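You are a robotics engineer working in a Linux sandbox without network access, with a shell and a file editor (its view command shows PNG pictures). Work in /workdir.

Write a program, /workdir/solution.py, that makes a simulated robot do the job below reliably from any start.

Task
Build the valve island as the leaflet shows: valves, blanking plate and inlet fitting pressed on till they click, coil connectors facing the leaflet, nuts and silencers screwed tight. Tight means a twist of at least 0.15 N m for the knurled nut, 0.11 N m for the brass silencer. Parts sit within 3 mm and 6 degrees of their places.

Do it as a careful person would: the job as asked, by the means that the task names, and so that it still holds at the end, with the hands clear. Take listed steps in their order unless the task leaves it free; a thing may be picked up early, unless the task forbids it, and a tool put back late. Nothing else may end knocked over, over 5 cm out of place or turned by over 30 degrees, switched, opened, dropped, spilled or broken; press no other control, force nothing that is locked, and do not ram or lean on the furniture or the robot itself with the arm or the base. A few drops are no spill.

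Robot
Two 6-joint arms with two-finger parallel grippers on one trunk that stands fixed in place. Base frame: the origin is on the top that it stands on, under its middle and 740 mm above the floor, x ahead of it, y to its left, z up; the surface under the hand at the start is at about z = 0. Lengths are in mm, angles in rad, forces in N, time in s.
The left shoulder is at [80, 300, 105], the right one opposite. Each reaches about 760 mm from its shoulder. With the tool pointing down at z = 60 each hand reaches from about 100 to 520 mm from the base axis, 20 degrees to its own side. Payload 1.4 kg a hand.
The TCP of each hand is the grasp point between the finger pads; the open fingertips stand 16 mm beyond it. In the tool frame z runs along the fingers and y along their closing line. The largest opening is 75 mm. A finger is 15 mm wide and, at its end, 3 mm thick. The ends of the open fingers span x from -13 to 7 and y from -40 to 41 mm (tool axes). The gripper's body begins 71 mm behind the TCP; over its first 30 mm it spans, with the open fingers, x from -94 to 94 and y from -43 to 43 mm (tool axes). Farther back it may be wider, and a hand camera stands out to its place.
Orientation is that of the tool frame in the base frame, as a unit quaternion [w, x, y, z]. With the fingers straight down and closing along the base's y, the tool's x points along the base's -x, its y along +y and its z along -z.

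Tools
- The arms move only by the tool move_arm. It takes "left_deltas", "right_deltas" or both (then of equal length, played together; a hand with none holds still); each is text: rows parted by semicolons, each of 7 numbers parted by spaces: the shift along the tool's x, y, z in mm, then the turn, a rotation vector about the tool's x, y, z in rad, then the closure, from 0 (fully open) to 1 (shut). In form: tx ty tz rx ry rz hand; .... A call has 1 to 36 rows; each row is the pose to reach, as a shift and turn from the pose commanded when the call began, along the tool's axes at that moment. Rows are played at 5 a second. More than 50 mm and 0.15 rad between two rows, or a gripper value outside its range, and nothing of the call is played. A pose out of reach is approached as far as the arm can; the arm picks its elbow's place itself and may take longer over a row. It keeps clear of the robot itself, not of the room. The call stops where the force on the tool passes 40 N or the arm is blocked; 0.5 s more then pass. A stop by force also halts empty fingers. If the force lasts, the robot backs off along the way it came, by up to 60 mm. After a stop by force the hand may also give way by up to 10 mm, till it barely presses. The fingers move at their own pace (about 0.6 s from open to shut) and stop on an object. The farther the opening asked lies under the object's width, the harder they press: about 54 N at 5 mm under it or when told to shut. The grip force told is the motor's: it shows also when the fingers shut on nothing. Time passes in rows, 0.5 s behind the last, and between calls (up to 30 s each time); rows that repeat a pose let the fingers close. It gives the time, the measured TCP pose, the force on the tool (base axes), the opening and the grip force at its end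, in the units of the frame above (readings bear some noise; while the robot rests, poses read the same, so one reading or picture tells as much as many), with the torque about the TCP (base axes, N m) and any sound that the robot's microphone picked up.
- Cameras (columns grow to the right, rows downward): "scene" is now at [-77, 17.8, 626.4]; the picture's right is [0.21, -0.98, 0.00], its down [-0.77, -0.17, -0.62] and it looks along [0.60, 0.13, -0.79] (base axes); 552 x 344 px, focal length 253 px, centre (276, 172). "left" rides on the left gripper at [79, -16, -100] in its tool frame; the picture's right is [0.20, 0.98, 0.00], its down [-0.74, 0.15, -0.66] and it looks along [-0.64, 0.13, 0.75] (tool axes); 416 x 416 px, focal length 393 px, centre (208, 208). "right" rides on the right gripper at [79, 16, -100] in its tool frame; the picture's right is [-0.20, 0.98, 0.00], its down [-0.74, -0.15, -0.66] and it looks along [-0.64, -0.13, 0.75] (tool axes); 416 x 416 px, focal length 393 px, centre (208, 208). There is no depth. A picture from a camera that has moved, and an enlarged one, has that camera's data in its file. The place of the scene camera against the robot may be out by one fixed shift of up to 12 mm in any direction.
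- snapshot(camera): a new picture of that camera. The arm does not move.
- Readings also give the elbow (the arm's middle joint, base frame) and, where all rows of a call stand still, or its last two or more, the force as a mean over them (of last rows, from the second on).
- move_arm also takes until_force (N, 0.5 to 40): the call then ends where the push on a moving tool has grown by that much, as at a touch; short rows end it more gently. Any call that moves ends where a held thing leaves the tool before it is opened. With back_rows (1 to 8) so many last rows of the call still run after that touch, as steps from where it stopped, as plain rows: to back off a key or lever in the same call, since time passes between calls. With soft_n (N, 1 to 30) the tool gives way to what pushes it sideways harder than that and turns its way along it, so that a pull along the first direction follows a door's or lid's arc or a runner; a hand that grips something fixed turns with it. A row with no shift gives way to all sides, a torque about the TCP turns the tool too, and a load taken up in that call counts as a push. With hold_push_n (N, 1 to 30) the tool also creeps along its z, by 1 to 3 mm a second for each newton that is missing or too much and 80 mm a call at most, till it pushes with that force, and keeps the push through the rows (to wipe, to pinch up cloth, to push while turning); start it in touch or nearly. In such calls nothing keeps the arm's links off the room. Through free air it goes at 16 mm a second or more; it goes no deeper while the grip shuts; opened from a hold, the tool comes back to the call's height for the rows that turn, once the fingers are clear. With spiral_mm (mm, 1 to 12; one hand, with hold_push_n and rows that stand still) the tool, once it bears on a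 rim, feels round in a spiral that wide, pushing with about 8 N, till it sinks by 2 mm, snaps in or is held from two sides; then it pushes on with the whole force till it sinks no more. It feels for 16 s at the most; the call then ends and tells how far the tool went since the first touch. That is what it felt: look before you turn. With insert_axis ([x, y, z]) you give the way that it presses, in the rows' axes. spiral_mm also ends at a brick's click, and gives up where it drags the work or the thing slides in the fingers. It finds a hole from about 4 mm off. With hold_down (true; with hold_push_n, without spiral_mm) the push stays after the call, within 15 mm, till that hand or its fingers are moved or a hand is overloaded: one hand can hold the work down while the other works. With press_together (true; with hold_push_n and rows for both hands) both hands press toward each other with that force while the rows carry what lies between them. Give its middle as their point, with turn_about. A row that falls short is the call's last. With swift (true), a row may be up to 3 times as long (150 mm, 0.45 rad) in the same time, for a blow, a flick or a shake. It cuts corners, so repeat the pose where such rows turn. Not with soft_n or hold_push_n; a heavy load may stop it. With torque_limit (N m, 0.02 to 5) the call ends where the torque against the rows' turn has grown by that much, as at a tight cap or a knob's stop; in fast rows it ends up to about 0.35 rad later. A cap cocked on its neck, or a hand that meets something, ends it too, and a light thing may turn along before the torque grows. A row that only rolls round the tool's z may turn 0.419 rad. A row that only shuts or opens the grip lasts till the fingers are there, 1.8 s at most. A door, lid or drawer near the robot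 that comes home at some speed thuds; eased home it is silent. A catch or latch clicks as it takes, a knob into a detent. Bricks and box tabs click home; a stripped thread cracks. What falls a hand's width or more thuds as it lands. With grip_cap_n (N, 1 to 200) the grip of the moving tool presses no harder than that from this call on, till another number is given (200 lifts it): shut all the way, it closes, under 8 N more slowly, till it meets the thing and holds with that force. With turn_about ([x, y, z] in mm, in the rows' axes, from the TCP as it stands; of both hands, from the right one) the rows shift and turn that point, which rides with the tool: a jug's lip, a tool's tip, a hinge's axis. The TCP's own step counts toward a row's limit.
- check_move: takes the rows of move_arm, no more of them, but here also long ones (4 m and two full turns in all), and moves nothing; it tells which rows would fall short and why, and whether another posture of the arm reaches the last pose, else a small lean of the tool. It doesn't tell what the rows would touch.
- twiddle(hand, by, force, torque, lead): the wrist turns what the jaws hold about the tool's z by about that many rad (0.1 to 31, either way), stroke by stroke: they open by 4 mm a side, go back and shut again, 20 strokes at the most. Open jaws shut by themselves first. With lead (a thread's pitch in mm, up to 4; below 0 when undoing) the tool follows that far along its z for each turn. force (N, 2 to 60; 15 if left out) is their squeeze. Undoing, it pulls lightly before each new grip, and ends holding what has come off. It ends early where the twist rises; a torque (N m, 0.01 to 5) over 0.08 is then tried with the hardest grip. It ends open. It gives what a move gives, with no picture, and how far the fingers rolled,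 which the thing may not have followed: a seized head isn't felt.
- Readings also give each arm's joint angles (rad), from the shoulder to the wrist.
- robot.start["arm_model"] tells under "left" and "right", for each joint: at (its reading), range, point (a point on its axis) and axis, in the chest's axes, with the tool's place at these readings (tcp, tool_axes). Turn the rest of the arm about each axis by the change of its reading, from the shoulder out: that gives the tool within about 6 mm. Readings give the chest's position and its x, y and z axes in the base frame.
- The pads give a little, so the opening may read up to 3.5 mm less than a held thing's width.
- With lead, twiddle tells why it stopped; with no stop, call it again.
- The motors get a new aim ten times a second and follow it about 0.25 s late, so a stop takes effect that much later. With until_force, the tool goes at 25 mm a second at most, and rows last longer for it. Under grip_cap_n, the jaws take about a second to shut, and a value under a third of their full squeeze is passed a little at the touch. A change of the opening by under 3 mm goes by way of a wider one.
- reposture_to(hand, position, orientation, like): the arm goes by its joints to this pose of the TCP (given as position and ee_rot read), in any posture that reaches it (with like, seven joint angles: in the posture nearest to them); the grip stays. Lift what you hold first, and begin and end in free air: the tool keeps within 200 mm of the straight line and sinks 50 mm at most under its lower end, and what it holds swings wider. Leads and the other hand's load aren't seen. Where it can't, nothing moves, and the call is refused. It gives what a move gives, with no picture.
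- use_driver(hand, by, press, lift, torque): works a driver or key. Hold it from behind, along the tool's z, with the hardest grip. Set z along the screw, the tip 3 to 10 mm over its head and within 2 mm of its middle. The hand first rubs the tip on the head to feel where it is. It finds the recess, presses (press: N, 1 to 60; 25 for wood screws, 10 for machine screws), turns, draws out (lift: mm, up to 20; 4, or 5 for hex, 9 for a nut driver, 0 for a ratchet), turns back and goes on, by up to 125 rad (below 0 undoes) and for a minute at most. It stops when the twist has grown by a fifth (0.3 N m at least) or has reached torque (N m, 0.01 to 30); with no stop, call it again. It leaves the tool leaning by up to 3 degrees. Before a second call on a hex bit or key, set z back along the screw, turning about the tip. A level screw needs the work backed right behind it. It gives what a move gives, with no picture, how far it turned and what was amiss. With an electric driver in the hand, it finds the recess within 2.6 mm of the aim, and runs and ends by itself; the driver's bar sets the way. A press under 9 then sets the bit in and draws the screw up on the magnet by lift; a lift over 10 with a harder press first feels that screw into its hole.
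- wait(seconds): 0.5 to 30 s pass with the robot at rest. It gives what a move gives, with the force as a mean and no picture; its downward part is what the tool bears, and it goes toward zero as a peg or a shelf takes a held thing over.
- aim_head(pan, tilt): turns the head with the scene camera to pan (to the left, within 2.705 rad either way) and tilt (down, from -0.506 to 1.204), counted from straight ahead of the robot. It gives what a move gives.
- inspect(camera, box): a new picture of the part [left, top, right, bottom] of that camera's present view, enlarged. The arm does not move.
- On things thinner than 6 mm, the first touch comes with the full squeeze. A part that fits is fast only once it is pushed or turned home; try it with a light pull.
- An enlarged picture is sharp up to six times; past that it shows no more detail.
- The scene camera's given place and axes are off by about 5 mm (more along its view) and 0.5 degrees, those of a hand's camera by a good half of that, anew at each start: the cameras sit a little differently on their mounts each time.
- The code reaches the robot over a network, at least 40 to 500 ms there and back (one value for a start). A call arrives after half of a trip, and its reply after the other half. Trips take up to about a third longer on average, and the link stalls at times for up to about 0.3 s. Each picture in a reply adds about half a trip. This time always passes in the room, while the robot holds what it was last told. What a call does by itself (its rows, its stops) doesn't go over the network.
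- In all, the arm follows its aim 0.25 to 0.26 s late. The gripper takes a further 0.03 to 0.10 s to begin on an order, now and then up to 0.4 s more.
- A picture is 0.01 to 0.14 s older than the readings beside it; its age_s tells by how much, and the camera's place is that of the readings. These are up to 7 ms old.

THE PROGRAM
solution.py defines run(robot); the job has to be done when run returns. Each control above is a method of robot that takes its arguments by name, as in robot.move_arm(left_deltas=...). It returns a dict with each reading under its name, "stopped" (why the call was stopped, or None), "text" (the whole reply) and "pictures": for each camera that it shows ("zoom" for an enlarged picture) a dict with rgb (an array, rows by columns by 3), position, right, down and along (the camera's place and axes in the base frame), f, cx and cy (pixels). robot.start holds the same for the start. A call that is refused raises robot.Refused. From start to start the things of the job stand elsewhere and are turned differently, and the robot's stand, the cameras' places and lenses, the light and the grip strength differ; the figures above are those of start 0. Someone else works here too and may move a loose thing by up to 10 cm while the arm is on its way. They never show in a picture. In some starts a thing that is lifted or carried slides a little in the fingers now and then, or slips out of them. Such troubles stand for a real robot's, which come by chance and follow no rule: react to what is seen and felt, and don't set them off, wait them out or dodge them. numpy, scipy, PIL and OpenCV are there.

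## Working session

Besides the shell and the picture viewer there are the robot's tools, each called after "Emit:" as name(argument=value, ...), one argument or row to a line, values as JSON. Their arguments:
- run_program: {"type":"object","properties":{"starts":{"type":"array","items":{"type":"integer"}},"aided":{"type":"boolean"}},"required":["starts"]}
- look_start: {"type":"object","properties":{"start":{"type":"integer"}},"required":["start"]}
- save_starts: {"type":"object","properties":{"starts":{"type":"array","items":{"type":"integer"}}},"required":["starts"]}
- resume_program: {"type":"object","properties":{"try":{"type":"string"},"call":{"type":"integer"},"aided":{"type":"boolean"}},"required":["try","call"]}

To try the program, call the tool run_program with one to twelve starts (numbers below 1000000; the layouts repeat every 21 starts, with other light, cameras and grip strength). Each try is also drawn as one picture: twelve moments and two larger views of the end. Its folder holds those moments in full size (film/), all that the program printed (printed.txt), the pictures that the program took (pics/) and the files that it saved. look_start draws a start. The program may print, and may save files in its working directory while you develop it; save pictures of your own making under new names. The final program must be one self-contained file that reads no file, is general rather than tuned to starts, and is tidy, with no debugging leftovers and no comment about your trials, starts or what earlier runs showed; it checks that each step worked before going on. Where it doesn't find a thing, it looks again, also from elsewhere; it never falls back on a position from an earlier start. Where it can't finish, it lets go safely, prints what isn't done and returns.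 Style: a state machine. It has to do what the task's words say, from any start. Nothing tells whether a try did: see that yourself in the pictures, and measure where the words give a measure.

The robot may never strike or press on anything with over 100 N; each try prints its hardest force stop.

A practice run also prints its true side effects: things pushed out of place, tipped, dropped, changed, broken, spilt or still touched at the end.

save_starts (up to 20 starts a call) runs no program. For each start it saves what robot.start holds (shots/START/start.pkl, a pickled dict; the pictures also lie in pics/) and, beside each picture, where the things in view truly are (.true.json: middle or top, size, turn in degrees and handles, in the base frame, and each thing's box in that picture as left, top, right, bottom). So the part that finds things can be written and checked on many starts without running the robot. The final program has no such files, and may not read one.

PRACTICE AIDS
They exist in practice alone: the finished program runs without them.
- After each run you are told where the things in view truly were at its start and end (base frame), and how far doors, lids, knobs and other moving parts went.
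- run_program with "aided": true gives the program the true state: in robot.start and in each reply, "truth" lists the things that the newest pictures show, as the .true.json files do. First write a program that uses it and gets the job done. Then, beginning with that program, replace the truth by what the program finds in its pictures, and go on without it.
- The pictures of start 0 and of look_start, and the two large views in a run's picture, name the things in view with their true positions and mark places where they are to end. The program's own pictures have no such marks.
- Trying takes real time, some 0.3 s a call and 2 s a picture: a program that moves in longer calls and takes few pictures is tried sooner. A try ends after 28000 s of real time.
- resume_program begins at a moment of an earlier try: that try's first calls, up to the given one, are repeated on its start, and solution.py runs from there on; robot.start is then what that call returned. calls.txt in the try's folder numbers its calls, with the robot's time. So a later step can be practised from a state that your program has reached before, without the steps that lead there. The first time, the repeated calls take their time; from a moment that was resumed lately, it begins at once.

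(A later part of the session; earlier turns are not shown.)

```bash
cd /workdir && cat src/i_*.py src/j_*.py
```

```text
# ----------------------------------------------------------------------------------------------------------
# Planning: ways for an arm, and the grips that bring a part to its place
# ----------------------------------------------------------------------------------------------------------

PAD, TIP = np.array([-2.0, 0.0, 8.0]), np.array([1.0, 0.0, 16.0])
SELF_MARGIN, TRAVEL_MARGIN = 10.0, 15.0
FOLDED = np.array([0.0, -14.0, 110.0, 82.0, 0.0, 0.0]) * DEG

# Where the pads may take a part: the axis that they close along, the point between them, the width, and a penalty.
VALVE_HOLDS = [(0, (0, -4, 16), 26, 0), (0, (0, -20, 22), 26, 1.5), (0, (0, 20, 19), 26, 2), (0, (0, -27, 28), 26, 5),
               (0, (0, 27, 24), 26, 5), (1, (0, 0, 17), 70, 8), (2, (0, -16, 17), 34, 1)]
HOLDS = {
    "plate": [(0, (0, 0, 12.5), 26, 0), (0, (0, -20, 12.5), 26, 2), (0, (0, 20, 12.5), 26, 2), (0, (0, 0, 8), 26, 1),
              (0, (0, 0, 4), 26, 1), (1, (0, 0, 12.5), 70, 8), (1, (0, 0, 4), 70, 8), (2, (0, 0, 8), 16, 1)],
    "coil": [(0, (0, -6, 14), 24, 0), (0, (0, -6, 21), 24, 1), (0, (0, -16, 24), 24, 4), (1, (0, 0, 14), 44, 3),
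             (2, (0, -8, 14), 28, 1)],
    "nut": [(0, (0, 0, 12), 22, 0), (0, (0, 0, 8), 22, 1), (0, (0, 0, 5), 22, 2), (2, (0, 0, 8), 16, 4)],
    "silencer": [(0, (0, 0, 27), 16, 0), (0, (0, 0, 35), 16, 1.5), (0, (0, 3, 27), 16, 2), (0, (0, -3, 27), 16, 2),
                 (2, (0, 0, 21.5), 43, 5)],
    "fitting": [(0, (0, 0, 28), 17.5, 0), (0, (0, 0, 34), 17.5, 1.5), (0, (0, 3, 29), 17.5, 2),
                (0, (0, -3, 29), 17.5, 2), (2, (0, 0, 20), 40, 5)],
    **{colour: VALVE_HOLDS for colour in VALVE_COLOURS},
}


def pointing_down(yaw, tilt=0.0):
    """The tool's orientation with its fingers down, their ends swung by tilt toward the heading yaw."""
    return rz(yaw) @ ry(math.pi - tilt)


def bearing(arm, point):
    return math.atan2(*(point - arm.foot)[1::-1])


def clearance(arm, q, obstacles, opening=None, most=TRAVEL_MARGIN):
    """How far the arm and its load keep off the obstacles and off the arm itself; bulky links count 3 mm less."""
    body = arm.body(q, arm.width if opening is None else opening)
    front = body[:1] + ([(arm.load.shape, body[0][1] @ arm.load.T)] if arm.load and opening is None else [])
    own = gap(front + body[1:3], [(FOOT, shift(*arm.foot)), body[5]], SELF_MARGIN)
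    if own < SELF_MARGIN:
        return own - SELF_MARGIN
    return min(gap(front, obstacles, most), gap(body[1:], obstacles, most + 3) - 3, lowest(body[1:]) - 3)


def height(arm, q):
    """Of the lowest point of the hand and its load."""
    hand = arm.body(q, arm.width)[:3]
    return lowest(hand + ([(arm.load.shape, hand[0][1] @ arm.load.T)] if arm.load else []))


def plan_route(arm, goal, obstacles):
    """Joint postures that take the arm to the goal: up by the shoulder, across, if need be folded, and down."""
    def lifted(q, level):
        while height(arm, q) < level and q[1] > -45 * DEG:
            q = q - np.eye(6)[1] * DEG
        return q

    def least_clearance(route, enough):
        least = TRAVEL_MARGIN
        for a, b in zip([start] + route, route):
            for q in np.linspace(a, b, int(np.abs(b - a) @ [600, 600, 400, 250, 180, 130] / 35) + 2)[1:]:
                least = min(least, clearance(arm, q, obstacles), height(arm, q))
                if least < enough:
                    return least
        return least

    start, routes = arm.q, []
    for level in (85, 135, 190):
        routes.append([lifted(start, level), lifted(goal, level), goal])
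    for route, roll in itertools.product(routes[:2], (0, -90 * DEG, 90 * DEG)):
        routes.append([route[0], *(np.r_[q[0], FOLDED[1:5], roll] for q in (start, goal)), *route[1:]])
    if norm(offset(arm.true_pose(goal), arm.tool)[:2]) < 60:
        routes.insert(0, [goal])
    wanted = min(min(clearance(arm, q, obstacles), height(arm, q)) for q in (start, goal)) - 2
    for enough in (wanted, min(wanted - 2, 6)):
        for route in routes:
            if least_clearance(route, enough) >= enough:
                return route
    raise Trouble(f"no clear way for the {arm.side} arm")


def plan_view(arm, target, obstacles, distance=220, roll=0.0):
    """A posture from which the hand's camera looks down on the target past the fingers, as steeply as it can."""
    sight = unit(arm.mount[:3, 2] - 0.2 * arm.mount[:3, 1])
    poses, costs = [], []
    for tilt, sway, twist, stretch in itertools.product(range(0, 66, 5), (0, -20, 20), (0, -40, 40, -90, 90),
                                                        (1, 1.25, 1.6, 2)):
        R = pointing_down(bearing(arm, target), tilt * DEG) @ rx(sway * DEG) @ rz(roll + twist * DEG)
        poses.append(pose(R, target - R @ (arm.mount[:3, 3] + distance * stretch * sight)))
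        costs.append(math.acos(-R[2] @ sight) / DEG + 40 * stretch + 0.6 * abs(sway) + 0.5 * abs(twist))
    postures, room = arm.postures(np.array(poses))
    options = []
    for i in np.argsort(costs):
        q, eye = postures[i], apply(poses[i], arm.mount[:3, 3])
        if options and costs[i] > min(options)[0]:
            break
        if room[i] > 3 * DEG and height(arm, q) > 85 and clearance(arm, q, obstacles, most=25) >= 25:
            hidden = any(shape.hides(apply(inv(T), [target]), apply(inv(T), eye), -1)[0] for shape, T, _ in obstacles)
            options.append((costs[i] + 70 * hidden, i))
    if not options:
        raise Trouble(f"no view for the {arm.side} hand")
    return postures[min(options)[1]]


@functools.lru_cache(maxsize=None)
def grips(kind):
    """All ways to hold a part: the tool's poses in the part's frame, the widths and the penalties."""
    found = []
    for axis, point, width, penalty in HOLDS[kind]:
        for side in (1,) if kind in ROUND and axis == 0 else (1, -1):
            y, z = side * np.eye(3)[axis], np.eye(3)[axis - 1]
            for turn in np.arange(36) * 10 * DEG:
                tool = pose(np.c_[np.cross(y, z), y, z] @ ry(turn), point) @ shift(*-PAD)
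                found.append((tool, width, penalty))
    return tuple(np.array(column) for column in zip(*found))


def off_the_table(tools):
    """Which of these poses of the tool keep the hand's camera, heel and fingertips above the table."""
    points, least = np.array([[90, 0, -115, 1], [-99, 0, -58, 1], [7, 0, 16, 1], [-4, 0, 16, 1]]), [19, 5, -1.5, -1.5]
    return (tools[..., 2, :] @ points.T > least).all(-1)


def best_opening(arm, tool, width, obstacles):
    """The opening for fingers that come down round a part of this width, and the play that they then have."""
    q, high = arm.above(tool, (0, 40))
    options = []
    for spare in (9, 6, 4, 2.5):
        opening = min(width + 2 * spare, FULL_OPENING)
        play = min((opening - width) / 2, clearance(arm, q, obstacles, opening, 9))
        if options and play <= options[-1][1] and opening < options[-1][0]:
            break
        options.append((opening, play))
    opening, play = options[-1]
    return opening, min(play, clearance(arm, high, obstacles, opening, 9))


class Move:
    """An arm takes a part that lies at `source` with the tool at `grip` in the part's frame, and brings it to `target`."""

    def __init__(self, arm, grip, width, play, source, target, final):
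        self.arm, self.grip, self.width, self.play = arm, grip, width, play
        self.source, self.target, self.final = source, target, final


def plan_move(world, part, slot, aside=False, coming=()):
    """The first move of the cheapest series that brings a part to its slot, or None.

    Between two moves the part is set down, to be taken anew from another side or by the other arm.
    aside: the first move has to end on a free spot of the table.
    coming: things that are not there yet, but are to count as obstacles.
    """
    tools, widths, penalties = grips(part.kind)
    stops = [part.T, world.M @ shift(z=slot.rests_at) @ slot.seat]
    for spot, rest in itertools.product(world.free_spots(part), rest_poses(part.kind)[:1 if upright(part.T) else None]):
        yaws = [0] if part.kind in ROUND and abs(rest[2, 2]) > 0.9 else np.arange(12) * 30 * DEG
        stops += [pose(rz(yaw), spot) @ rest for yaw in yaws]
    spins = np.array([pose(rz(a)) for a in np.arange(24 if part.kind in ROUND else 1) * 15 * DEG])
    hands = (np.array(stops)[:, None] @ spins)[:, :, None] @ tools

    # A stable part may be let go askew, where the hand would otherwise meet the table.
    askew = np.zeros(hands.shape[:3])
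    for _ in range(0 if upright(part.T) or part.kind in ("silencer", "fitting") else 2):
        low = ~off_the_table(hands) & (np.arange(len(stops)) > 1)[:, None, None]
        askew += low
        for side in (-1, 1):
            chosen = low & (side * hands[..., 2, 0] > 0.4)
            hands[chosen] = shift(z=2) @ hands[chosen] @ pose(ry(-side * 10 * DEG), PAD) @ shift(*-PAD)

    usable = (np.abs(hands[..., 2, 1]) < 0.14) & (hands[..., 2, 2] < -0.45) & off_the_table(hands)
    usable[1] &= not slot.thread or widths < 30
    rise = np.zeros(hands.shape)
    rise[1, ..., 2, 3] = slot.meets_at - slot.rests_at + 8
    costs = np.full((len(world.arms), *usable.shape), np.inf)
    for arm, cost in zip(world.arms, costs):
        room = np.minimum(arm.postures(hands[usable])[1], arm.postures((hands + rise)[usable])[1]) / DEG
        room -= 2 * (np.nonzero(usable)[0] == 1)
        cost[usable] = np.where(room > 2.5, np.clip(9 - room, 0, None) ** 2 / 6, np.inf)
        if slot.thread:
            first_stroke = np.cumprod([np.isfinite(np.roll(cost[1], k, 0)) for k in range(12)], 0).sum(0)
            cost[1] += 20 / (1 + first_stroke)
        cost += 4 * hands[..., 2, 0] ** 2 + penalties + 2 * askew + 4 * (arm is not world.arms[0])
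        cost += np.clip(4 - (hands[..., 2, :] @ [*TIP, 1]), 0, None)

    # Nearness to other things is dear to reckon, so it is added only for the grips of the series that looks best.
    plays = {}
    for _ in range(300):
        series = cheapest_series(np.where(askew > 0, np.inf, costs), costs, aside)
        if series is None:
            return None
        if plays.keys() >= set(series):
            (a, _, _, g), (_, stop, _, _) = series[:2]
            source, target = (hands[index[1:]] @ inv(tools[g]) for index in series[:2])
            return Move(world.arms[a], tools[g], widths[g], plays[series[0]], source, target, stop == 1)
        for index in set(series) - plays.keys():
            arm, hand, g = world.arms[index[0]], hands[index[1:]], index[3]
            obstacles = [*world.obstacles(part, arm, world.arms[0]), *coming]
            play = plays[index] = best_opening(arm, hand, widths[g], obstacles)[1]
            fits = gap([(GRIPPER, tools[g]), (CAMERAS[arm.side], tools[g])], [(part.shape, pose())], 4) >= 4
            costs[index] += max(0.0, 7 - play) ** 2 / 3 if play > 1.2 and fits else np.inf
            costs[index] += 6 * sum(norm(offset(hand, T) * [1, 1, 1, 50, 50, 50]) < 15 for T in world.failed_poses)
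    return None


def cheapest_series(taking, leaving, aside):
    """Indices (arm, stop, spin, grip), by turns of taking and leaving the part, from stop 0 to stop 1; or None."""
    take, leave = taking.min(2), leaving.min(2)
    to_go = [np.where(np.arange(take.shape[1]) == 1, 0, np.inf)]
    for _ in range(3):
        holding = (leave + to_go[-1][:, None]).min(1, keepdims=True)
        to_go.append(np.minimum(to_go[-1], 8 + (take + holding).min((0, 2))))
    to_go[-1][:1 + aside] = np.inf
    series, stop = [], 0
    while stop != 1:
        onward = leave + to_go.pop()[:, None]
        total = take[:, stop] + onward.min(1)
        if not np.isfinite(total.min()):
            return None
        a, g = np.unravel_index(total.argmin(), total.shape)
        series.append((a, stop, taking[a, stop, :, g].argmin(), g))
        stop = onward[a, :, g].argmin()
        series.append((a, stop, leaving[a, stop, :, g].argmin(), g))
    return series


def plan_touch(arm, points, orientations, opening, obstacles):
    """The first orientation with which the fingertips can bear down on each of the points, or None.

    Gives the tool's pose at the first point, and the point of the tool that touches.
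    """
    corners = np.vstack([s.corners for s in finger_shape(opening).solids[:2]])
    for R in orientations:
        heights = corners @ R[2]
        contact = corners[heights < heights.min() + 0.8].mean(0)
        tools = np.array([pose(R, point - R @ contact) for point in points])
        postures, room = arm.postures(shift(z=8) @ tools)
        if min(room.min(), arm.postures(tools)[1].min()) > 1.5 * DEG:
            if all(clearance(arm, q, obstacles, opening, 3) >= 3 for q in postures):
                return tools[0], contact
    return None


def plan_slide(world, part):
    """How closed fingers can slide a part toward an arm and into the open: arm, tool's pose, contact and shift."""
    column = part.middle * [1, 1, 0] + np.arange(0, 150, 0.25)[:, None] * UP
    top = column[np.argmin(part.shape.distance(apply(inv(part.T), column)).clip(0) - 0.01 * column[:, 2])]
    others = world.obstacles(part, *world.arms)
    ways = []
    for heading in np.arange(24) * 15 * DEG:
        steps = np.arange(0, 121, 8)[:, None] * rz(heading)[:, 0]
        gaps = np.array([gap([(part.shape, shift(*step) @ part.T)], others) for step in steps])
        clear = np.minimum.accumulate(gaps) >= min(gaps[0], 8)
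        for arm, (step, room) in itertools.product(world.arms, list(zip(steps[clear], gaps[clear]))[3:]):
            strain = max(abs(norm(top + step - arm.foot) - 350) - 150, 0)
            ways.append((0.5 * strain - room + 0.1 * norm(step) + 10 * (arm is not world.arms[0]), arm, step))
    for _, arm, step in sorted(ways, key=lambda way: way[0])[:30]:
        orientations = [pointing_down(bearing(arm, top) + sway * DEG, tilt * DEG) @ rz(roll * DEG)
                        for tilt in range(0, 81, 4) for sway in (0, -20, 20) for roll in (0, -90, 90)]
        touch = plan_touch(arm, (top, top + step / 2, top + step), orientations, 0, others)
        if touch:
            return arm, *touch, step
    return None


def plan_strokes(arm, centre, drop, opening, obstacles):
    """The longest clockwise run of tool poses whose fingers reach down round a point, and can sink with it by drop."""
    runs = []
    for tilt in (0, 8, 15, 22, 30):
        hand = pose(pointing_down(0, tilt * DEG)) @ shift(*-PAD)
        hand = shift(z=-lowest([(finger_shape(opening), hand)])) @ hand
        tools = np.array([pose(rz(bearing(arm, centre) + a * DEG), centre) for a in np.arange(105, -106, -7.5)]) @ hand
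        postures, room = arm.postures(shift(z=-drop) @ tools)
        room = np.minimum(room, arm.postures(tools)[1])
        usable = [r > 2 * DEG and clearance(arm, q, obstacles, opening, 3) >= 2 for q, r in zip(postures, room)]
        for good, run in itertools.groupby(range(len(tools)), usable.__getitem__):
            run = tools[list(run)]
            runs.append((good * len(run) - 0.15 * tilt, run))
    worth, run = max(runs, key=lambda r: r[0])
    if worth <= 0:
        raise Trouble("no room to turn")
    return run


# ----------------------------------------------------------------------------------------------------------
# What an arm does with the help of its camera
# ----------------------------------------------------------------------------------------------------------

SCREW_GRIP = 35.0


class Worker:
    """An arm at work. `local` is the manifold's pose as its camera last saw it from close by."""

    def __init__(self, arm, world):
        self.arm, self.world, self.local = arm, world, None

    # Getting about

    def move(self, path, **options):
        if not self.arm.follow(path, **options):
            raise Trouble(f"the {self.arm.side} arm fell short")

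    def travel(self, goal):
        route = plan_route(self.arm, goal, self.world.obstacles(self.arm))
        self.move([q for q in route for _ in range(2)][:-1])

    def rise(self, by):
        self.move(self.arm.above(self.arm.tool, np.linspace(0, by, int(by / 7) + 2)[1:]))

    def approach(self, tool, over):
        """Travels to well over a pose of the tool, and comes down to so far over it."""
        high, *path = self.arm.above(tool, over + np.array([18, 12, 6, 0]))
        self.travel(high)
        self.move(path)

    def set_opening(self, opening):
        if abs(self.arm.width - opening) > 1:
            self.arm.grip([opening])

    def let_go(self, obstacles):
        """Eases the fingers open as far as there is room, and takes them up off the part."""
        arm = self.arm
        top = apply(arm.tool @ arm.load.T, arm.load.shape.corners)[:, 2].max()
        arm.grip([arm.width + 3.5, arm.width + 3.5, best_opening(arm, arm.tool, arm.width + 1, obstacles)[0]])
        arm.load = None
        self.rise(max(top + 8 - height(arm, arm.q), 20))

    # Looking

    def sight(self, span):
        """Finds the island in the hand's picture within span mm, and so learns more of the arm's errors."""
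        arm, M = self.arm, self.world.M
        island, covers = self.world.island()
        picture, covers = arm.picture(), covers + arm.covers(2)
        centre = picture.on_level(picture.middle - [0, 80], DECK)
        T = search(island, M, picture, centre, span, np.arange(-6, 7, 3) * DEG, covers)
        fit = fit_edges(island, T, [picture], [30, 30, 30, 0.1, 0.1, 0.1], covers, reach=6, rounds=7)
        tool, lever = M @ inv(fit.T) @ arm.tool, np.eye(6)
        lever[:3, 3:] = -np.cross(np.eye(3), tool[:3, 3] - M[:3, 3])
        trace("sight", fit.support, fit.count, d6(offset(tool, arm.tool)))
        show("sight", picture, [(island, fit.T)], covers)
        if fit.support > 0.6 and fit.count > 100:
            arm.learn(tool, lever @ fit.spread @ lever.T)
            if arm.table is None:
                arm.table = table_colour(picture, fit.T)

    def look_at(self, point, span):
        """Goes to look down on the table round a point, and gives the parts there."""
        self.travel(plan_view(self.arm, point, self.world.obstacles(self.arm)))
        return self.world.notice(self.arm, self.arm.picture(), point, span)

    def close_up(self, shape, T, margin):
        return self.arm.picture(apply(T, shape.corners), margin)

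    def fit_part(self, kind, T, picture, span, sigma, covers):
        """Fits a part that is expected at T, give or take span mm; a hexagon is tried at several turns."""
        shape, fits = SHAPES[kind], []
        for turn in (0, 20, -20) if kind in ("silencer", "fitting") else (0,):
            guess = T @ pose(rz(turn * DEG))
            found = search(shape, guess, picture, apply(T, shape.centre), span, covers=covers, grain=0.6)
            guess[:3, 3] += apply(found, shape.centre) - apply(guess, shape.centre)
            fits.append(fit_edges(shape, guess, [picture], sigma, covers, reach=1.5 + span / 10, rounds=6))
        return max(fits, key=lambda f: f.support)

    def locate(self, part, span):
        """Measures a part that lies just under the fingers."""
        covers = self.arm.covers(1.5) + [(s, T, 1) for s, T, _ in self.world.obstacles(part, *self.world.arms)]
        picture = self.close_up(part.shape, part.T, span + 3)
        fit = self.fit_part(part.kind, part.T, picture, span, [4, 4, 4, 0.012, 0.012, 0.12], covers)
        trace("locate", fit.support, d6(offset(fit.T, part.T)))
        show("locate", picture, [(part.shape, fit.T)], covers)
        if fit.support < 0.45:
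            raise Trouble(f"the {part.kind} is not where it was")
        part.T = fit.T

    def measure_load(self):
        """Measures how the part sits between the fingers; it may have slid."""
        arm, load = self.arm, self.arm.load
        T = arm.tool @ load.T
        picture = self.close_up(load.shape, T, 7)
        axes = np.kron(np.eye(2), arm.tool[:3, :3])
        stiffness = axes @ np.diag(np.array([2, 1, 2, 0.012, 0.03, 0.015]) ** -2) @ axes.T
        fit = self.fit_part(load.kind, T, picture, 7, stiffness, arm.covers()[:1])
        trace("load", fit.support, d6(offset(inv(arm.tool) @ fit.T, load.T)), arm.width)
        show("load", picture, [(load.shape, fit.T)], arm.covers()[:1])
        if fit.support < 0.4:
            raise Trouble(f"the {load.kind} is not held as it should be")
        load.T = inv(arm.tool) @ fit.T

    def measure_island(self):
        island, covers = self.world.island()
        picture, covers = self.arm.picture(), covers + self.arm.covers(1.5)
        fit = fit_edges(island, self.world.M, [picture], [2.5, 2.5, 2.5, 0.005, 0.005, 0.008], covers, reach=5, rounds=7)
        trace("island", fit.support, fit.count, d6(offset(fit.T, self.world.M)))
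        show("island", picture, [(island, fit.T)], covers)
        if fit.support < 0.5:
            raise Trouble("the island is not where it should be")
        self.local = fit.T

    def measure_seated(self, slot, height_over):
        """How far a part on the island is off its place, which it is expected to be so high over."""
        self.measure_island()
        seat = self.local @ slot.seat
        covers = self.arm.covers(1.5) + [(MANIFOLD, self.local, -0.5)]
        covers += [(s.shape, self.local @ s.seat, -0.3) for s in self.world.slots if s.filled and s is not slot]
        T = shift(z=height_over) @ seat
        picture = self.close_up(slot.shape, T, 10)
        fit = self.fit_part(slot.kind, T, picture, 8, [2, 2, 2, 0.02, 0.02, 0.1], covers)
        fit = fit_edges(slot.shape, fit.T, [picture], [0.15, 0.15, 9, 0.02, 0.02, 9], covers, reach=2, prior=T)
        trace("seated", fit.support, d6(offset(fit.T, seat)))
        show("seated", picture, [(slot.shape, fit.T)], covers)
        return fit

    # Putting a part in

    def hand_for(self, T):
        """The tool's pose that brings the load to T; a round one is turned no more than it has to be."""
        arm = self.arm
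        return (spun_like(T, arm.tool @ arm.load.T) if arm.load.kind in ROUND else T) @ inv(arm.load.T)

    def height_over(self, slot):
        return (inv(self.local @ slot.seat) @ self.arm.tool @ self.arm.load.T)[2, 3]

    def enter(self, slot, aside):
        """Lines the load up just over its pins, hole or stem, shifted by aside, and dips it. True if it went in."""
        arm = self.arm
        for over in (6.0, 4.5, 4.5):
            self.measure_load()
            self.measure_island()
            foot, before = arm.load.T[:3, 3], arm.tool
            way = arm.jacobian(arm.q, foot)[:, 1]
            meeting = shift(*(aside + (slot.meets_at - 1) * UP)) @ self.local @ slot.seat
            goal = self.hand_for(nudge(meeting, way / way[2] * np.repeat([over, 7], 3)))
            ok = arm.settle(goal, foot)
            trace("settled", ok, d6(offset(arm.tool @ shift(*foot), goal @ shift(*foot))))
            if norm(offset(arm.tool, before) * [1, 1, 0.5, 100, 100, 100]) < 3:
                break
        arm.dip(self.height_over(slot) - slot.meets_at + 7, foot)
        trace("dipped", slot.meets_at - self.height_over(slot), d6(offset(arm.tool, self.hand_for(self.local @ slot.seat))))
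        deep = max(slot.meets_at - 3.5, slot.rests_at + 1.5)
        if self.height_over(slot) > deep:
            arm.dip(4, foot)
            trace("dipped", slot.meets_at - self.height_over(slot))
        return self.height_over(slot) < deep

    def bear_down(self, point, forces):
        """Pushes harder and harder till something clicks, and eases off. True if the click has held."""
        for force in forces:
            if "snap" not in self.arm.heard.split("pop")[-1]:
                self.arm.push(force, point)
        self.arm.push(0, point)
        return "snap" in self.arm.heard.split("pop")[-1]

    def stroke(self, tools, sink):
        """Shuts the fingers, turns them through these poses as they sink, and gives the twist that is left in the wrist."""
        arm = self.arm
        path = arm.solve(np.array([shift(z=-sink * s) @ T for s, T in zip(np.linspace(0, 1, len(tools)), tools)]), 0.0)
        arm.grip([0, 0], SCREW_GRIP)
        arm.follow(path[::-2][::-1], swift=True)
        return arm.moment[2]

    def swing_back(self, tools, opening):
        """Opens the fingers and takes them back to the first of these poses from wherever a stroke has ended."""
        arm = self.arm
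        reached = np.argmin([norm(rotvec(inv(T) @ arm.tool)) for T in tools])
        arm.follow([arm.q, arm.q, *arm.solve(tools[:max(reached, 1):3][::-1], 0.0)], opening, swift=True)
```

```bash
cd /workdir && cat src/k_*.py
```

```text
# ----------------------------------------------------------------------------------------------------------
# The job
# ----------------------------------------------------------------------------------------------------------

State = enum.Enum("State", "FIND_MANIFOLD READ_LEAFLET SURVEY CALIBRATE CHOOSE SEARCH EXAMINE SLIDE FETCH SET_DOWN "
                           "INSERT SEAT PRESS SCREW VERIFY RECOVER FINISH")
MOST_TROUBLES = 12


class Job:
    """Each state is the method of its name, and gives the next state. Trouble in any of them leads to RECOVER."""

    def __init__(self, robot):
        self.robot, self.head = robot, Head(robot)
        self.world = World([Arm(robot, side) for side in ("left", "right")])
        self.worker = Worker(self.world.arms[0], self.world)
        self.slot = self.part = self.move = self.slide_plan = None
        self.searches, self.troubles = 0, 0

    @property
    def arm(self):
        return self.worker.arm

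    def run(self, state=State.FIND_MANIFOLD):
        while state:
            checkpoint(self, state)
            try:
                state = getattr(self, state.name.lower())()
            except (Trouble, self.robot.Refused) as trouble:
                trace("TROUBLE", trouble)
                self.troubles += 1
                state = State.RECOVER if self.troubles < MOST_TROUBLES else State.FINISH

    # Keeping the arms out of the way

    def parking(self, arm, swung_out):
        azimuth, radius = (-arm.sign * 70 * DEG, 280) if swung_out else (arm.first_azimuth, 160)
        return arm.joints_for(pose(pointing_down(azimuth), arm.foot + rz(azimuth) @ [radius - 18, 0, 140]))

    def park(self, arm, swung_out):
        goal = self.parking(arm, swung_out)
        if np.abs(arm.q - goal).max() > 5 * DEG:
            Worker(arm, self.world).travel(goal)

    def employ(self, arm):
        """Parks the other arm. True if this one is ready for work, False if it has yet to be calibrated."""
        if arm is not self.arm:
            self.park(self.arm, self.arm is self.world.arms[0])
            self.worker = Worker(arm, self.world)
        return arm.calibrated

    # Getting to know the workplace

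    def find_manifold(self):
        world, head = self.world, self.head
        pictures = itertools.chain([head.whole], (head.face(np.array([350, y, 0])) for y in (0, 250, -250)))
        rough = next((T for T in map(spot_manifold, pictures) if T is not None), None)
        if rough is not None:
            world.arms.sort(key=lambda arm: norm(arm.foot - rough[:3, 3]))
        for arm in world.arms:
            arm.anchor()
            goal = self.parking(arm, rough is not None and arm is world.arms[0])
            arm.play([np.r_[arm.q[0], goal[1:]], goal])
        if rough is None:
            raise Trouble("no manifold in sight")
        self.worker = Worker(world.arms[0], world)
        head.face(rough[:3, 3])
        picture = head.picture(apply(rough, MANIFOLD.corners), 40)
        M = fit_manifold(picture, rough)
        if M is None:
            raise Trouble("the manifold can't be made out")
        head.table, head.correction = table_colour(picture, M), shift(z=-M[2, 3])
        world.M = pose(rz(yaw_of(M)), M[:3, 3] * [1, 1, 0])
        world.fixtures += [(MANIFOLD, world.M, 4), (MANIFOLD_BASE, world.M, 4)]
        rack = find_rack(head.picture(apply(world.M, rectangle(-200, 200, 70, 170, 20)), 30), world.M)
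        if rack is not None:
            world.fixtures.append((RACK, rack, 4))
        return State.READ_LEAFLET

    def read_leaflet(self):
        world = self.world
        for swung_out, margin in ((True, 50), (True, 120), (False, 80)):
            self.park(self.arm, swung_out)
            picture = self.head.picture(apply(world.M, box(-250, 250, 220, 400, 0, 265).corners[[0, 1, 6, 7]]), margin)
            sheet = find_leaflet(picture, world.M)
            order = sheet is not None and read_order(self.head.picture(apply(sheet, [147, 65, 0]), 70), sheet)
            trace("leaflet", sheet is not None, order)
            if order:
                world.fixtures.append((EASEL, pose(rz(yaw_of(sheet)), sheet[:3, 3] * [1, 1, 0]), 8))
                world.slots = island_slots(order)
                return State.SURVEY
        raise Trouble("the leaflet can't be read")

    def scan_table(self, near, enough):
        """Goes over the table with the head camera, from a point outward, till enough() holds."""
        world = self.world
        tiles = [apply(world.M, rectangle(x - 100, x + 100, y - 100, y + 100, 20))
                 for x in range(-600, 601, 200) for y in (-200, 0, 200)]
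        for tile in sorted(tiles, key=lambda t: norm(t.mean(0) - near)):
            if not enough():
                world.notice(self.head, self.head.picture(tile, 45), tile.mean(0), 112)

    def survey(self):
        self.scan_table(apply(self.world.M, [-2000, 0, 0]), lambda: False)
        self.world.forget_surplus()
        return State.CALIBRATE

    def calibrate(self):
        """Has the hand look at the manifold from several postures; this also shows what lies behind it."""
        world, worker, arm = self.world, self.worker, self.arm
        worker.set_opening(FULL_OPENING)
        views = [(apply(world.M, [x, 20, DECK]), roll * DEG) for x, roll in ((-130, 0), (130, 0), (0, 50), (0, -50))]
        for swung_out in (None, True, False):
            if arm.mount_support < 0.55:
                if swung_out is not None:
                    self.park(arm, swung_out)
                arm.find_fingers()
                trace("fingers", d6(offset(arm.mount, arm.told_mount)))
        for target, roll in sorted(views[:2], key=lambda view: norm(view[0] - arm.foot)) + views[2:]:
            worker.travel(plan_view(arm, target, world.obstacles(arm), roll=roll))
            worker.sight(20 if arm.sightings else 40)
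            if arm.sightings and world.missing():
                world.notice(arm, arm.picture(), target, 110)
        arm.calibrated = len(arm.sightings) >= 3
        trace("errors", arm.errors[:6] / DEG, arm.errors[6:9], arm.errors[9:] / DEG)
        if not arm.calibrated:
            raise Trouble(f"the {arm.side} hand doesn't find the manifold")
        return State.SEARCH if world.missing() and not self.searches else State.CHOOSE

    def search(self):
        """Looks for missing parts: with the head, the arm out of the way now here and now there, then with the hand."""
        world, main = self.world, self.world.arms[0]
        self.searches += 1
        near = world.M[:3, 3] if self.part is None else self.part.middle
        self.employ(main)
        for swung_out in (True, False):
            if world.missing():
                self.park(main, swung_out)
                self.scan_table(near, lambda: not world.missing())
        nooks = apply(world.M, [(x, y, 10) for x in (-240, -80, 80, 240) for y in (-80, 70, 170)])
        for point in sorted(nooks, key=lambda p: norm(p - near)):
            if world.missing() and norm(point - main.foot) > 120:
                self.worker.look_at(point, 100)
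        world.forget_surplus()
        if self.slot and not any(p.kind == self.slot.kind for p in world.loose):
            self.troubles += 3
            raise Trouble(f"no {self.slot.kind} is to be found")
        return State.CHOOSE

    # Deciding

    def choose(self):
        """Picks the next part of the leaflet's present step, nearest first, and the way to handle it."""
        world = self.world
        world.forget_surplus()
        waiting = [s for s in world.slots if not s.done]
        if not waiting:
            return State.FINISH
        self.slot = min(waiting, key=lambda s: (s.step, not s.filled))
        if self.slot.filled:
            return State.VERIFY
        pairs = [(p, s) for p in world.loose for s in waiting if p.kind == s.kind and not s.filled]
        pairs.sort(key=lambda pair: norm(pair[0].middle - world.arms[0].foot))
        due = [(p, s) for p, s in pairs if s.step == self.slot.step]
        if not due:
            return State.SEARCH
        for part, slot in pairs:
            if slot.step > 3 and not part.spaced:
                coming = [(s.shape, world.M @ s.seat, 4) for s in waiting if s.step <= slot.step and s is not slot]
                move = plan_move(world, part, slot, True, coming)
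                if gap([(part.shape, part.T)], coming, 80) < 80 and (move is None or move.play < 3):
                    trace("hemmed in", part.kind)
                    state = self.take_on(part, slot, aside=slot.step > self.slot.step)
                    if state:
                        return state
                part.spaced = True
        for part, slot in due:
            state = self.take_on(part, slot, aside=False)
            if state:
                return state
        stuck = due[0][0]
        for part, slot in pairs:
            if part is not stuck and gap([(part.shape, part.T)], [(stuck.shape, stuck.T)], 40) < 40:
                state = self.take_on(part, slot, aside=True)
                if state:
                    return state
        self.part, self.slide_plan = stuck, plan_slide(world, stuck)
        if self.slide_plan is None:
            stuck.checked = False
            raise Trouble(f"the {stuck.kind} can't be got at")
        return State.SLIDE if self.employ(self.slide_plan[0]) else State.CALIBRATE

    def take_on(self, part, slot, aside):
        """The state that begins to move this part, or None if it can't be gripped."""
        self.part = part
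        if not part.checked:
            return State.EXAMINE
        self.move = plan_move(self.world, part, slot, aside)
        if self.move is None:
            return None
        self.slot = slot
        return State.FETCH if self.employ(self.move.arm) else State.CALIBRATE

    def examine(self):
        """Has a hand look at the part from close by, which tells how it lies and whether it is still there."""
        world, part = self.world, self.part
        arm = min(world.arms, key=lambda a: abs(norm(part.middle - a.foot) - 380) - 150 * (a is self.arm))
        if not self.employ(arm):
            return State.CALIBRATE
        self.worker.travel(plan_view(arm, part.middle, world.obstacles(arm, part)))
        world.loose.remove(part)
        picture = arm.picture()
        found = [p for p in world.notice(arm, picture, part.middle, 110) if p.kind == part.kind]
        show("examine", picture, [(p.shape, p.T) for p in world.loose])
        trace("examine", part.kind, [(p.quality, d6(offset(p.T, part.T))) for p in found])
        for p in found:
            p.checked = norm(p.middle - part.middle) < 45
        if not any(p.checked for p in found):
            world.not_found.append(part)
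            raise Trouble(f"the {part.kind} is not where it was")
        return State.CHOOSE

    # Handling a loose part

    def slide(self):
        worker, part = self.worker, self.part
        arm, tool, contact, step = self.slide_plan
        worker.set_opening(0)
        worker.approach(tool, 15)
        before, part.checked = part.middle, False
        worker.locate(part, 15)
        tool = shift(*(part.middle - before)) @ tool
        arm.settle(shift(z=8) @ tool, contact, 1.5, 3.0, 3 * DEG)
        arm.dip(10, contact)
        arm.push(3, contact)
        trace("touch", apply(arm.tool, contact) - apply(tool, contact))
        worker.move([arm.pushing(q, 3, contact) for q in arm.line(arm.tool, shift(*step) @ arm.tool, 4)])
        trace("slid", apply(arm.tool, contact) - apply(tool, contact), step)
        part.T = shift(*step) @ part.T
        worker.rise(45)
        return State.CHOOSE

    def fetch(self):
        world, worker, arm, part, move = self.world, self.worker, self.arm, self.part, self.move

        def hand():
            return (spun_like(part.T, move.source) if part.kind in ROUND else part.T) @ move.grip

        opening, play = best_opening(arm, hand(), move.width, world.obstacles(part, arm))
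        trace("fetch", arm.side, part.kind, "tilt", math.asin(hand()[2, 0]) / DEG, "width", move.width, opening, play, move.final)
        world.failed_poses.append(hand())
        part.checked = False
        worker.set_opening(opening)
        over = max(hand()[2, 3], apply(part.T, part.shape.corners)[:, 2].max()) + 22 - hand()[2, 3]
        worker.approach(hand(), over)
        worker.locate(part, 14)
        for stage in np.arange(min(over, 24), 0, -12 if play > 5 else -6):
            high = arm.true_pose(arm.above(hand(), [stage])[0])
            worker.move(arm.line(arm.tool, high, 6))
            arm.settle(high, TIP, max(0.6, play / 4), 3.0, 2 * DEG)
            if stage == 12:
                worker.locate(part, 4)
        worker.move(arm.line(arm.tool, shift(z=1) @ hand(), 4))
        arm.settle(hand(), PAD, 1.0, 1.2, 1.2 * DEG)
        trace("at grip", d6(offset(arm.tool, hand())))
        held = inv(arm.tool) @ part.T
        arm.grip([0])
        if abs(arm.width + 0.6 - move.width) > 3.5:
            raise Trouble(f"the fingers did not close on the {part.kind}")
        world.failed_poses.pop()
        world.loose.remove(part)
        planned = inv(hand()) @ part.T
        arm.load = Part(part.kind, nudge(planned, offset(held, planned) * [1, 0, 1, 0, 1, 0]), part.score, part.quality)
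        worker.rise(25)
        worker.measure_load()
        return State.INSERT if move.final else State.SET_DOWN

    def set_down(self):
        world, worker, arm, part = self.world, self.worker, self.arm, self.part

        def hand():
            held = arm.load.T
            return self.move.target @ inv(spun_like(held, inv(self.move.grip)) if part.kind in ROUND else held)

        worker.approach(hand(), 14)
        worker.measure_load()
        worker.move(arm.line(arm.tool, shift(z=2) @ hand(), 4))
        for _ in range(3):
            before = arm.tool[2, 3]
            arm.dip(5, PAD)
            if before - arm.tool[2, 3] < 2.5:
                break
        T = arm.tool @ arm.load.T
        trace("set down", d6(offset(arm.tool, hand())))
        part.T, part.spaced = shift(z=-lowest([(part.shape, T)])) @ T, True
        worker.let_go(world.obstacles(arm))
        world.loose.append(part)
        return State.EXAMINE

    # Building

    def insert(self):
        """Carries the part over its place and gets it onto its pins or stem, or into its hole."""
        worker, arm, slot = self.worker, self.arm, self.slot
        held = spun_like(arm.load.T, inv(self.move.grip)) if slot.kind in ROUND else arm.load.T
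        worker.approach(self.move.target @ inv(held), slot.meets_at - slot.rests_at + 12)
        worker.sight(12)
        arm.heard = ""
        ahead = unit((arm.tool @ arm.mount)[:3, 2] * [1, 1, 0])
        for along, across in ((0, 0), (1.2, 0), (-1.2, 0), (0, 1.2), (0, -1.2)):
            if worker.enter(slot, along * ahead + across * np.cross(UP, ahead)):
                return State.SEAT
            arm.dip(worker.height_over(slot) - slot.meets_at - 5, arm.load.T[:3, 3])
        raise Trouble(f"the {slot} does not go in")

    def seat(self):
        """Takes the part down to its place and pushes it home, or gives it its first turn."""
        world, worker, arm, slot = self.world, self.worker, self.arm, self.slot
        foot = arm.load.T[:3, 3]
        if slot.thread:
            arm.push(2, foot)
            centre, obstacles = (arm.tool @ arm.load.T)[:3, 3], world.obstacles(arm)
            tools = [pose(rz(-a * DEG), centre) @ shift(*-centre) @ arm.tool for a in np.arange(0, 181, 7.5)]
            postures, room = arm.postures(np.array(tools))
            clear = [r > DEG and clearance(arm, q, obstacles, arm.width + 8, 3) >= 2 for q, r in zip(postures, room)]
            tools = tools[:1 + np.cumprod(clear[1:]).sum()]
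            worker.stroke(tools, 1.5)
            trace("first stroke", len(tools) * 7.5, worker.height_over(slot))
        else:
            worker.move(arm.line(arm.tool, worker.hand_for(shift(z=-1) @ worker.local @ slot.seat), 3))
            trace("down", d6(offset(arm.tool @ arm.load.T, worker.local @ slot.seat)), arm.heard)
            slot.fast = worker.bear_down(foot, (3, 5, 7, 10) if slot.clicks else (3,)) or not slot.clicks
            trace("pushed", d6(offset(arm.tool @ arm.load.T, worker.local @ slot.seat)), arm.heard)
        worker.let_go(world.obstacles(arm))
        slot.filled = True
        return State.VERIFY

    def verify(self):
        """Looks at a part on the island: is it there, and does it have to be pressed, screwed or put right?"""
        world, worker, arm, slot = self.world, self.worker, self.arm, self.slot
        top = apply(world.M @ slot.seat, slot.shape.high * UP)
        if norm(apply(arm.tool, TIP) - top) > 40:
            worker.travel(plan_view(arm, top, world.obstacles(arm), 170))
            worker.sight(15)
        fit = worker.measure_seated(slot, 0 if slot.fast else slot.rests_at)
        miss = offset(fit.T, worker.local @ slot.seat)
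        self.standing = miss[2]
        if fit.support < 0.35:
            slot.filled = slot.fast = False
            raise Trouble(f"the {slot} is not in its place")
        if not slot.fast:
            return State.SCREW if slot.thread else State.PRESS
        slot.done, self.troubles = True, 0
        return State.CHOOSE

    def press(self):
        """Presses on top of a part that has not clicked."""
        world, worker, arm, slot = self.world, self.worker, self.arm, self.slot
        top = apply(worker.local @ slot.seat, [0, -4, 34] if slot.kind in VALVE_COLOURS else slot.shape.high * UP)
        yaws = yaw_of(world.M) + np.array([90, -90, *([0, 180] if slot.kind not in VALVE_COLOURS else [])]) * DEG
        opening = 8 if slot.kind in ROUND else 14
        orientations = [pointing_down(yaw, tilt * DEG) for tilt in range(0, 41, 5) for yaw in yaws]
        touch = plan_touch(arm, [top], orientations, opening, world.obstacles(arm, slot))
        if touch is None:
            raise Trouble(f"the {slot} can't be pressed")
        tool, contact = touch
        worker.set_opening(opening)
        worker.approach(tool, self.standing + 8)
        worker.measure_island()
        arm.settle(shift(z=self.standing + 3) @ tool, contact, 0.8, 1.5, 1.5 * DEG)
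        arm.heard = ""
        arm.dip(5, contact)
        slot.fast = worker.bear_down(contact, (5, 9, 14, 20))
        trace("pressed", apply(arm.tool, contact) - top, arm.heard)
        worker.rise(40 if slot.kind in VALVE_COLOURS else 15)
        if not slot.fast:
            raise Trouble(f"the {slot} does not click")
        return State.VERIFY

    def screw(self):
        """Turns the part stroke by stroke till it gets stiff, and holds in a fresh grip against the twist asked for."""
        world, worker, arm, slot = self.world, self.worker, self.arm, self.slot
        thread, opening = slot.thread, HOLDS[slot.kind][0][2] + 13
        standing = float(np.clip(self.standing, 0, thread.length))
        centre = apply(worker.local @ slot.seat, (thread.grip_height + standing) * UP)
        stack = [s for s in world.slots if s.seat[0, 3] == slot.seat[0, 3]]
        tools = plan_strokes(arm, centre, standing, opening, world.obstacles(arm, *stack))
        advance = thread.pitch * (len(tools) - 1) * 7.5 / 360
        trace("strokes", len(tools) * 7.5 - 7.5, math.acos(-tools[0][2, 2]) / DEG)
        worker.set_opening(opening)
        worker.approach(tools[0], 26)
        worker.move(arm.above(tools[0], (20, 15, 10, 5, 1)))
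        sunk, stiff = 0.0, False
        for _ in range(int((thread.length + 5) / advance) + 4):
            arm.settle(shift(z=-sunk) @ tools[0], PAD, 2.5, 2.0, 4 * DEG)
            sink = 0.0 if stiff else min(advance, standing - sunk)
            twist = worker.stroke(shift(z=-sunk) @ tools[:5 if stiff else None], sink)
            trace("stroke", twist, arm.width, d6(offset(arm.tool @ shift(*PAD), shift(z=-sunk - sink) @ tools[-1] @ shift(*PAD))))
            if abs(arm.width + 13 - opening) > 4:
                raise Trouble(f"the fingers did not close on the {slot}")
            if stiff and twist >= thread.tight:
                arm.grip([opening])
                worker.rise(28)
                slot.fast = True
                return State.VERIFY
            sunk, stiff = sunk + sink, twist > 0.09
            worker.swing_back(shift(z=-sunk) @ tools, opening)
        raise Trouble(f"the {slot} does not get tight")

    # Trouble, and the end

    def recover(self):
        """Takes the hand up and away from whatever went wrong."""
        world, worker, arm = self.world, self.worker, self.arm
        arm.anchor()
        if not world.slots:
            return State.FIND_MANIFOLD if world.M is None else State.READ_LEAFLET
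        if arm.load and arm.width > 5:
            worker.rise(20)
            return State.INSERT if self.move.final else State.SET_DOWN
        if arm.load:
            self.part.T, arm.load = arm.tool @ arm.load.T, None
        if arm.opening == 0 and arm.width > 2:
            arm.grip([arm.width + 10])
        if height(arm, arm.q) < 110:
            worker.rise(min(120 - height(arm, arm.q), 60))
        return State.CHOOSE if arm.calibrated else State.CALIBRATE

    def finish(self):
        try:
            self.park(self.arm, self.arm is self.world.arms[0])
        except (Trouble, self.robot.Refused) as trouble:
            print("The arm could not be parked:", trouble)
        undone = [str(s) for s in self.world.slots if not s.done] if self.world.slots else ["all of it"]
        print("Not done: " + ", ".join(undone) if undone else "The valve island is built.")


def run(robot):
    Job(robot).run()
```

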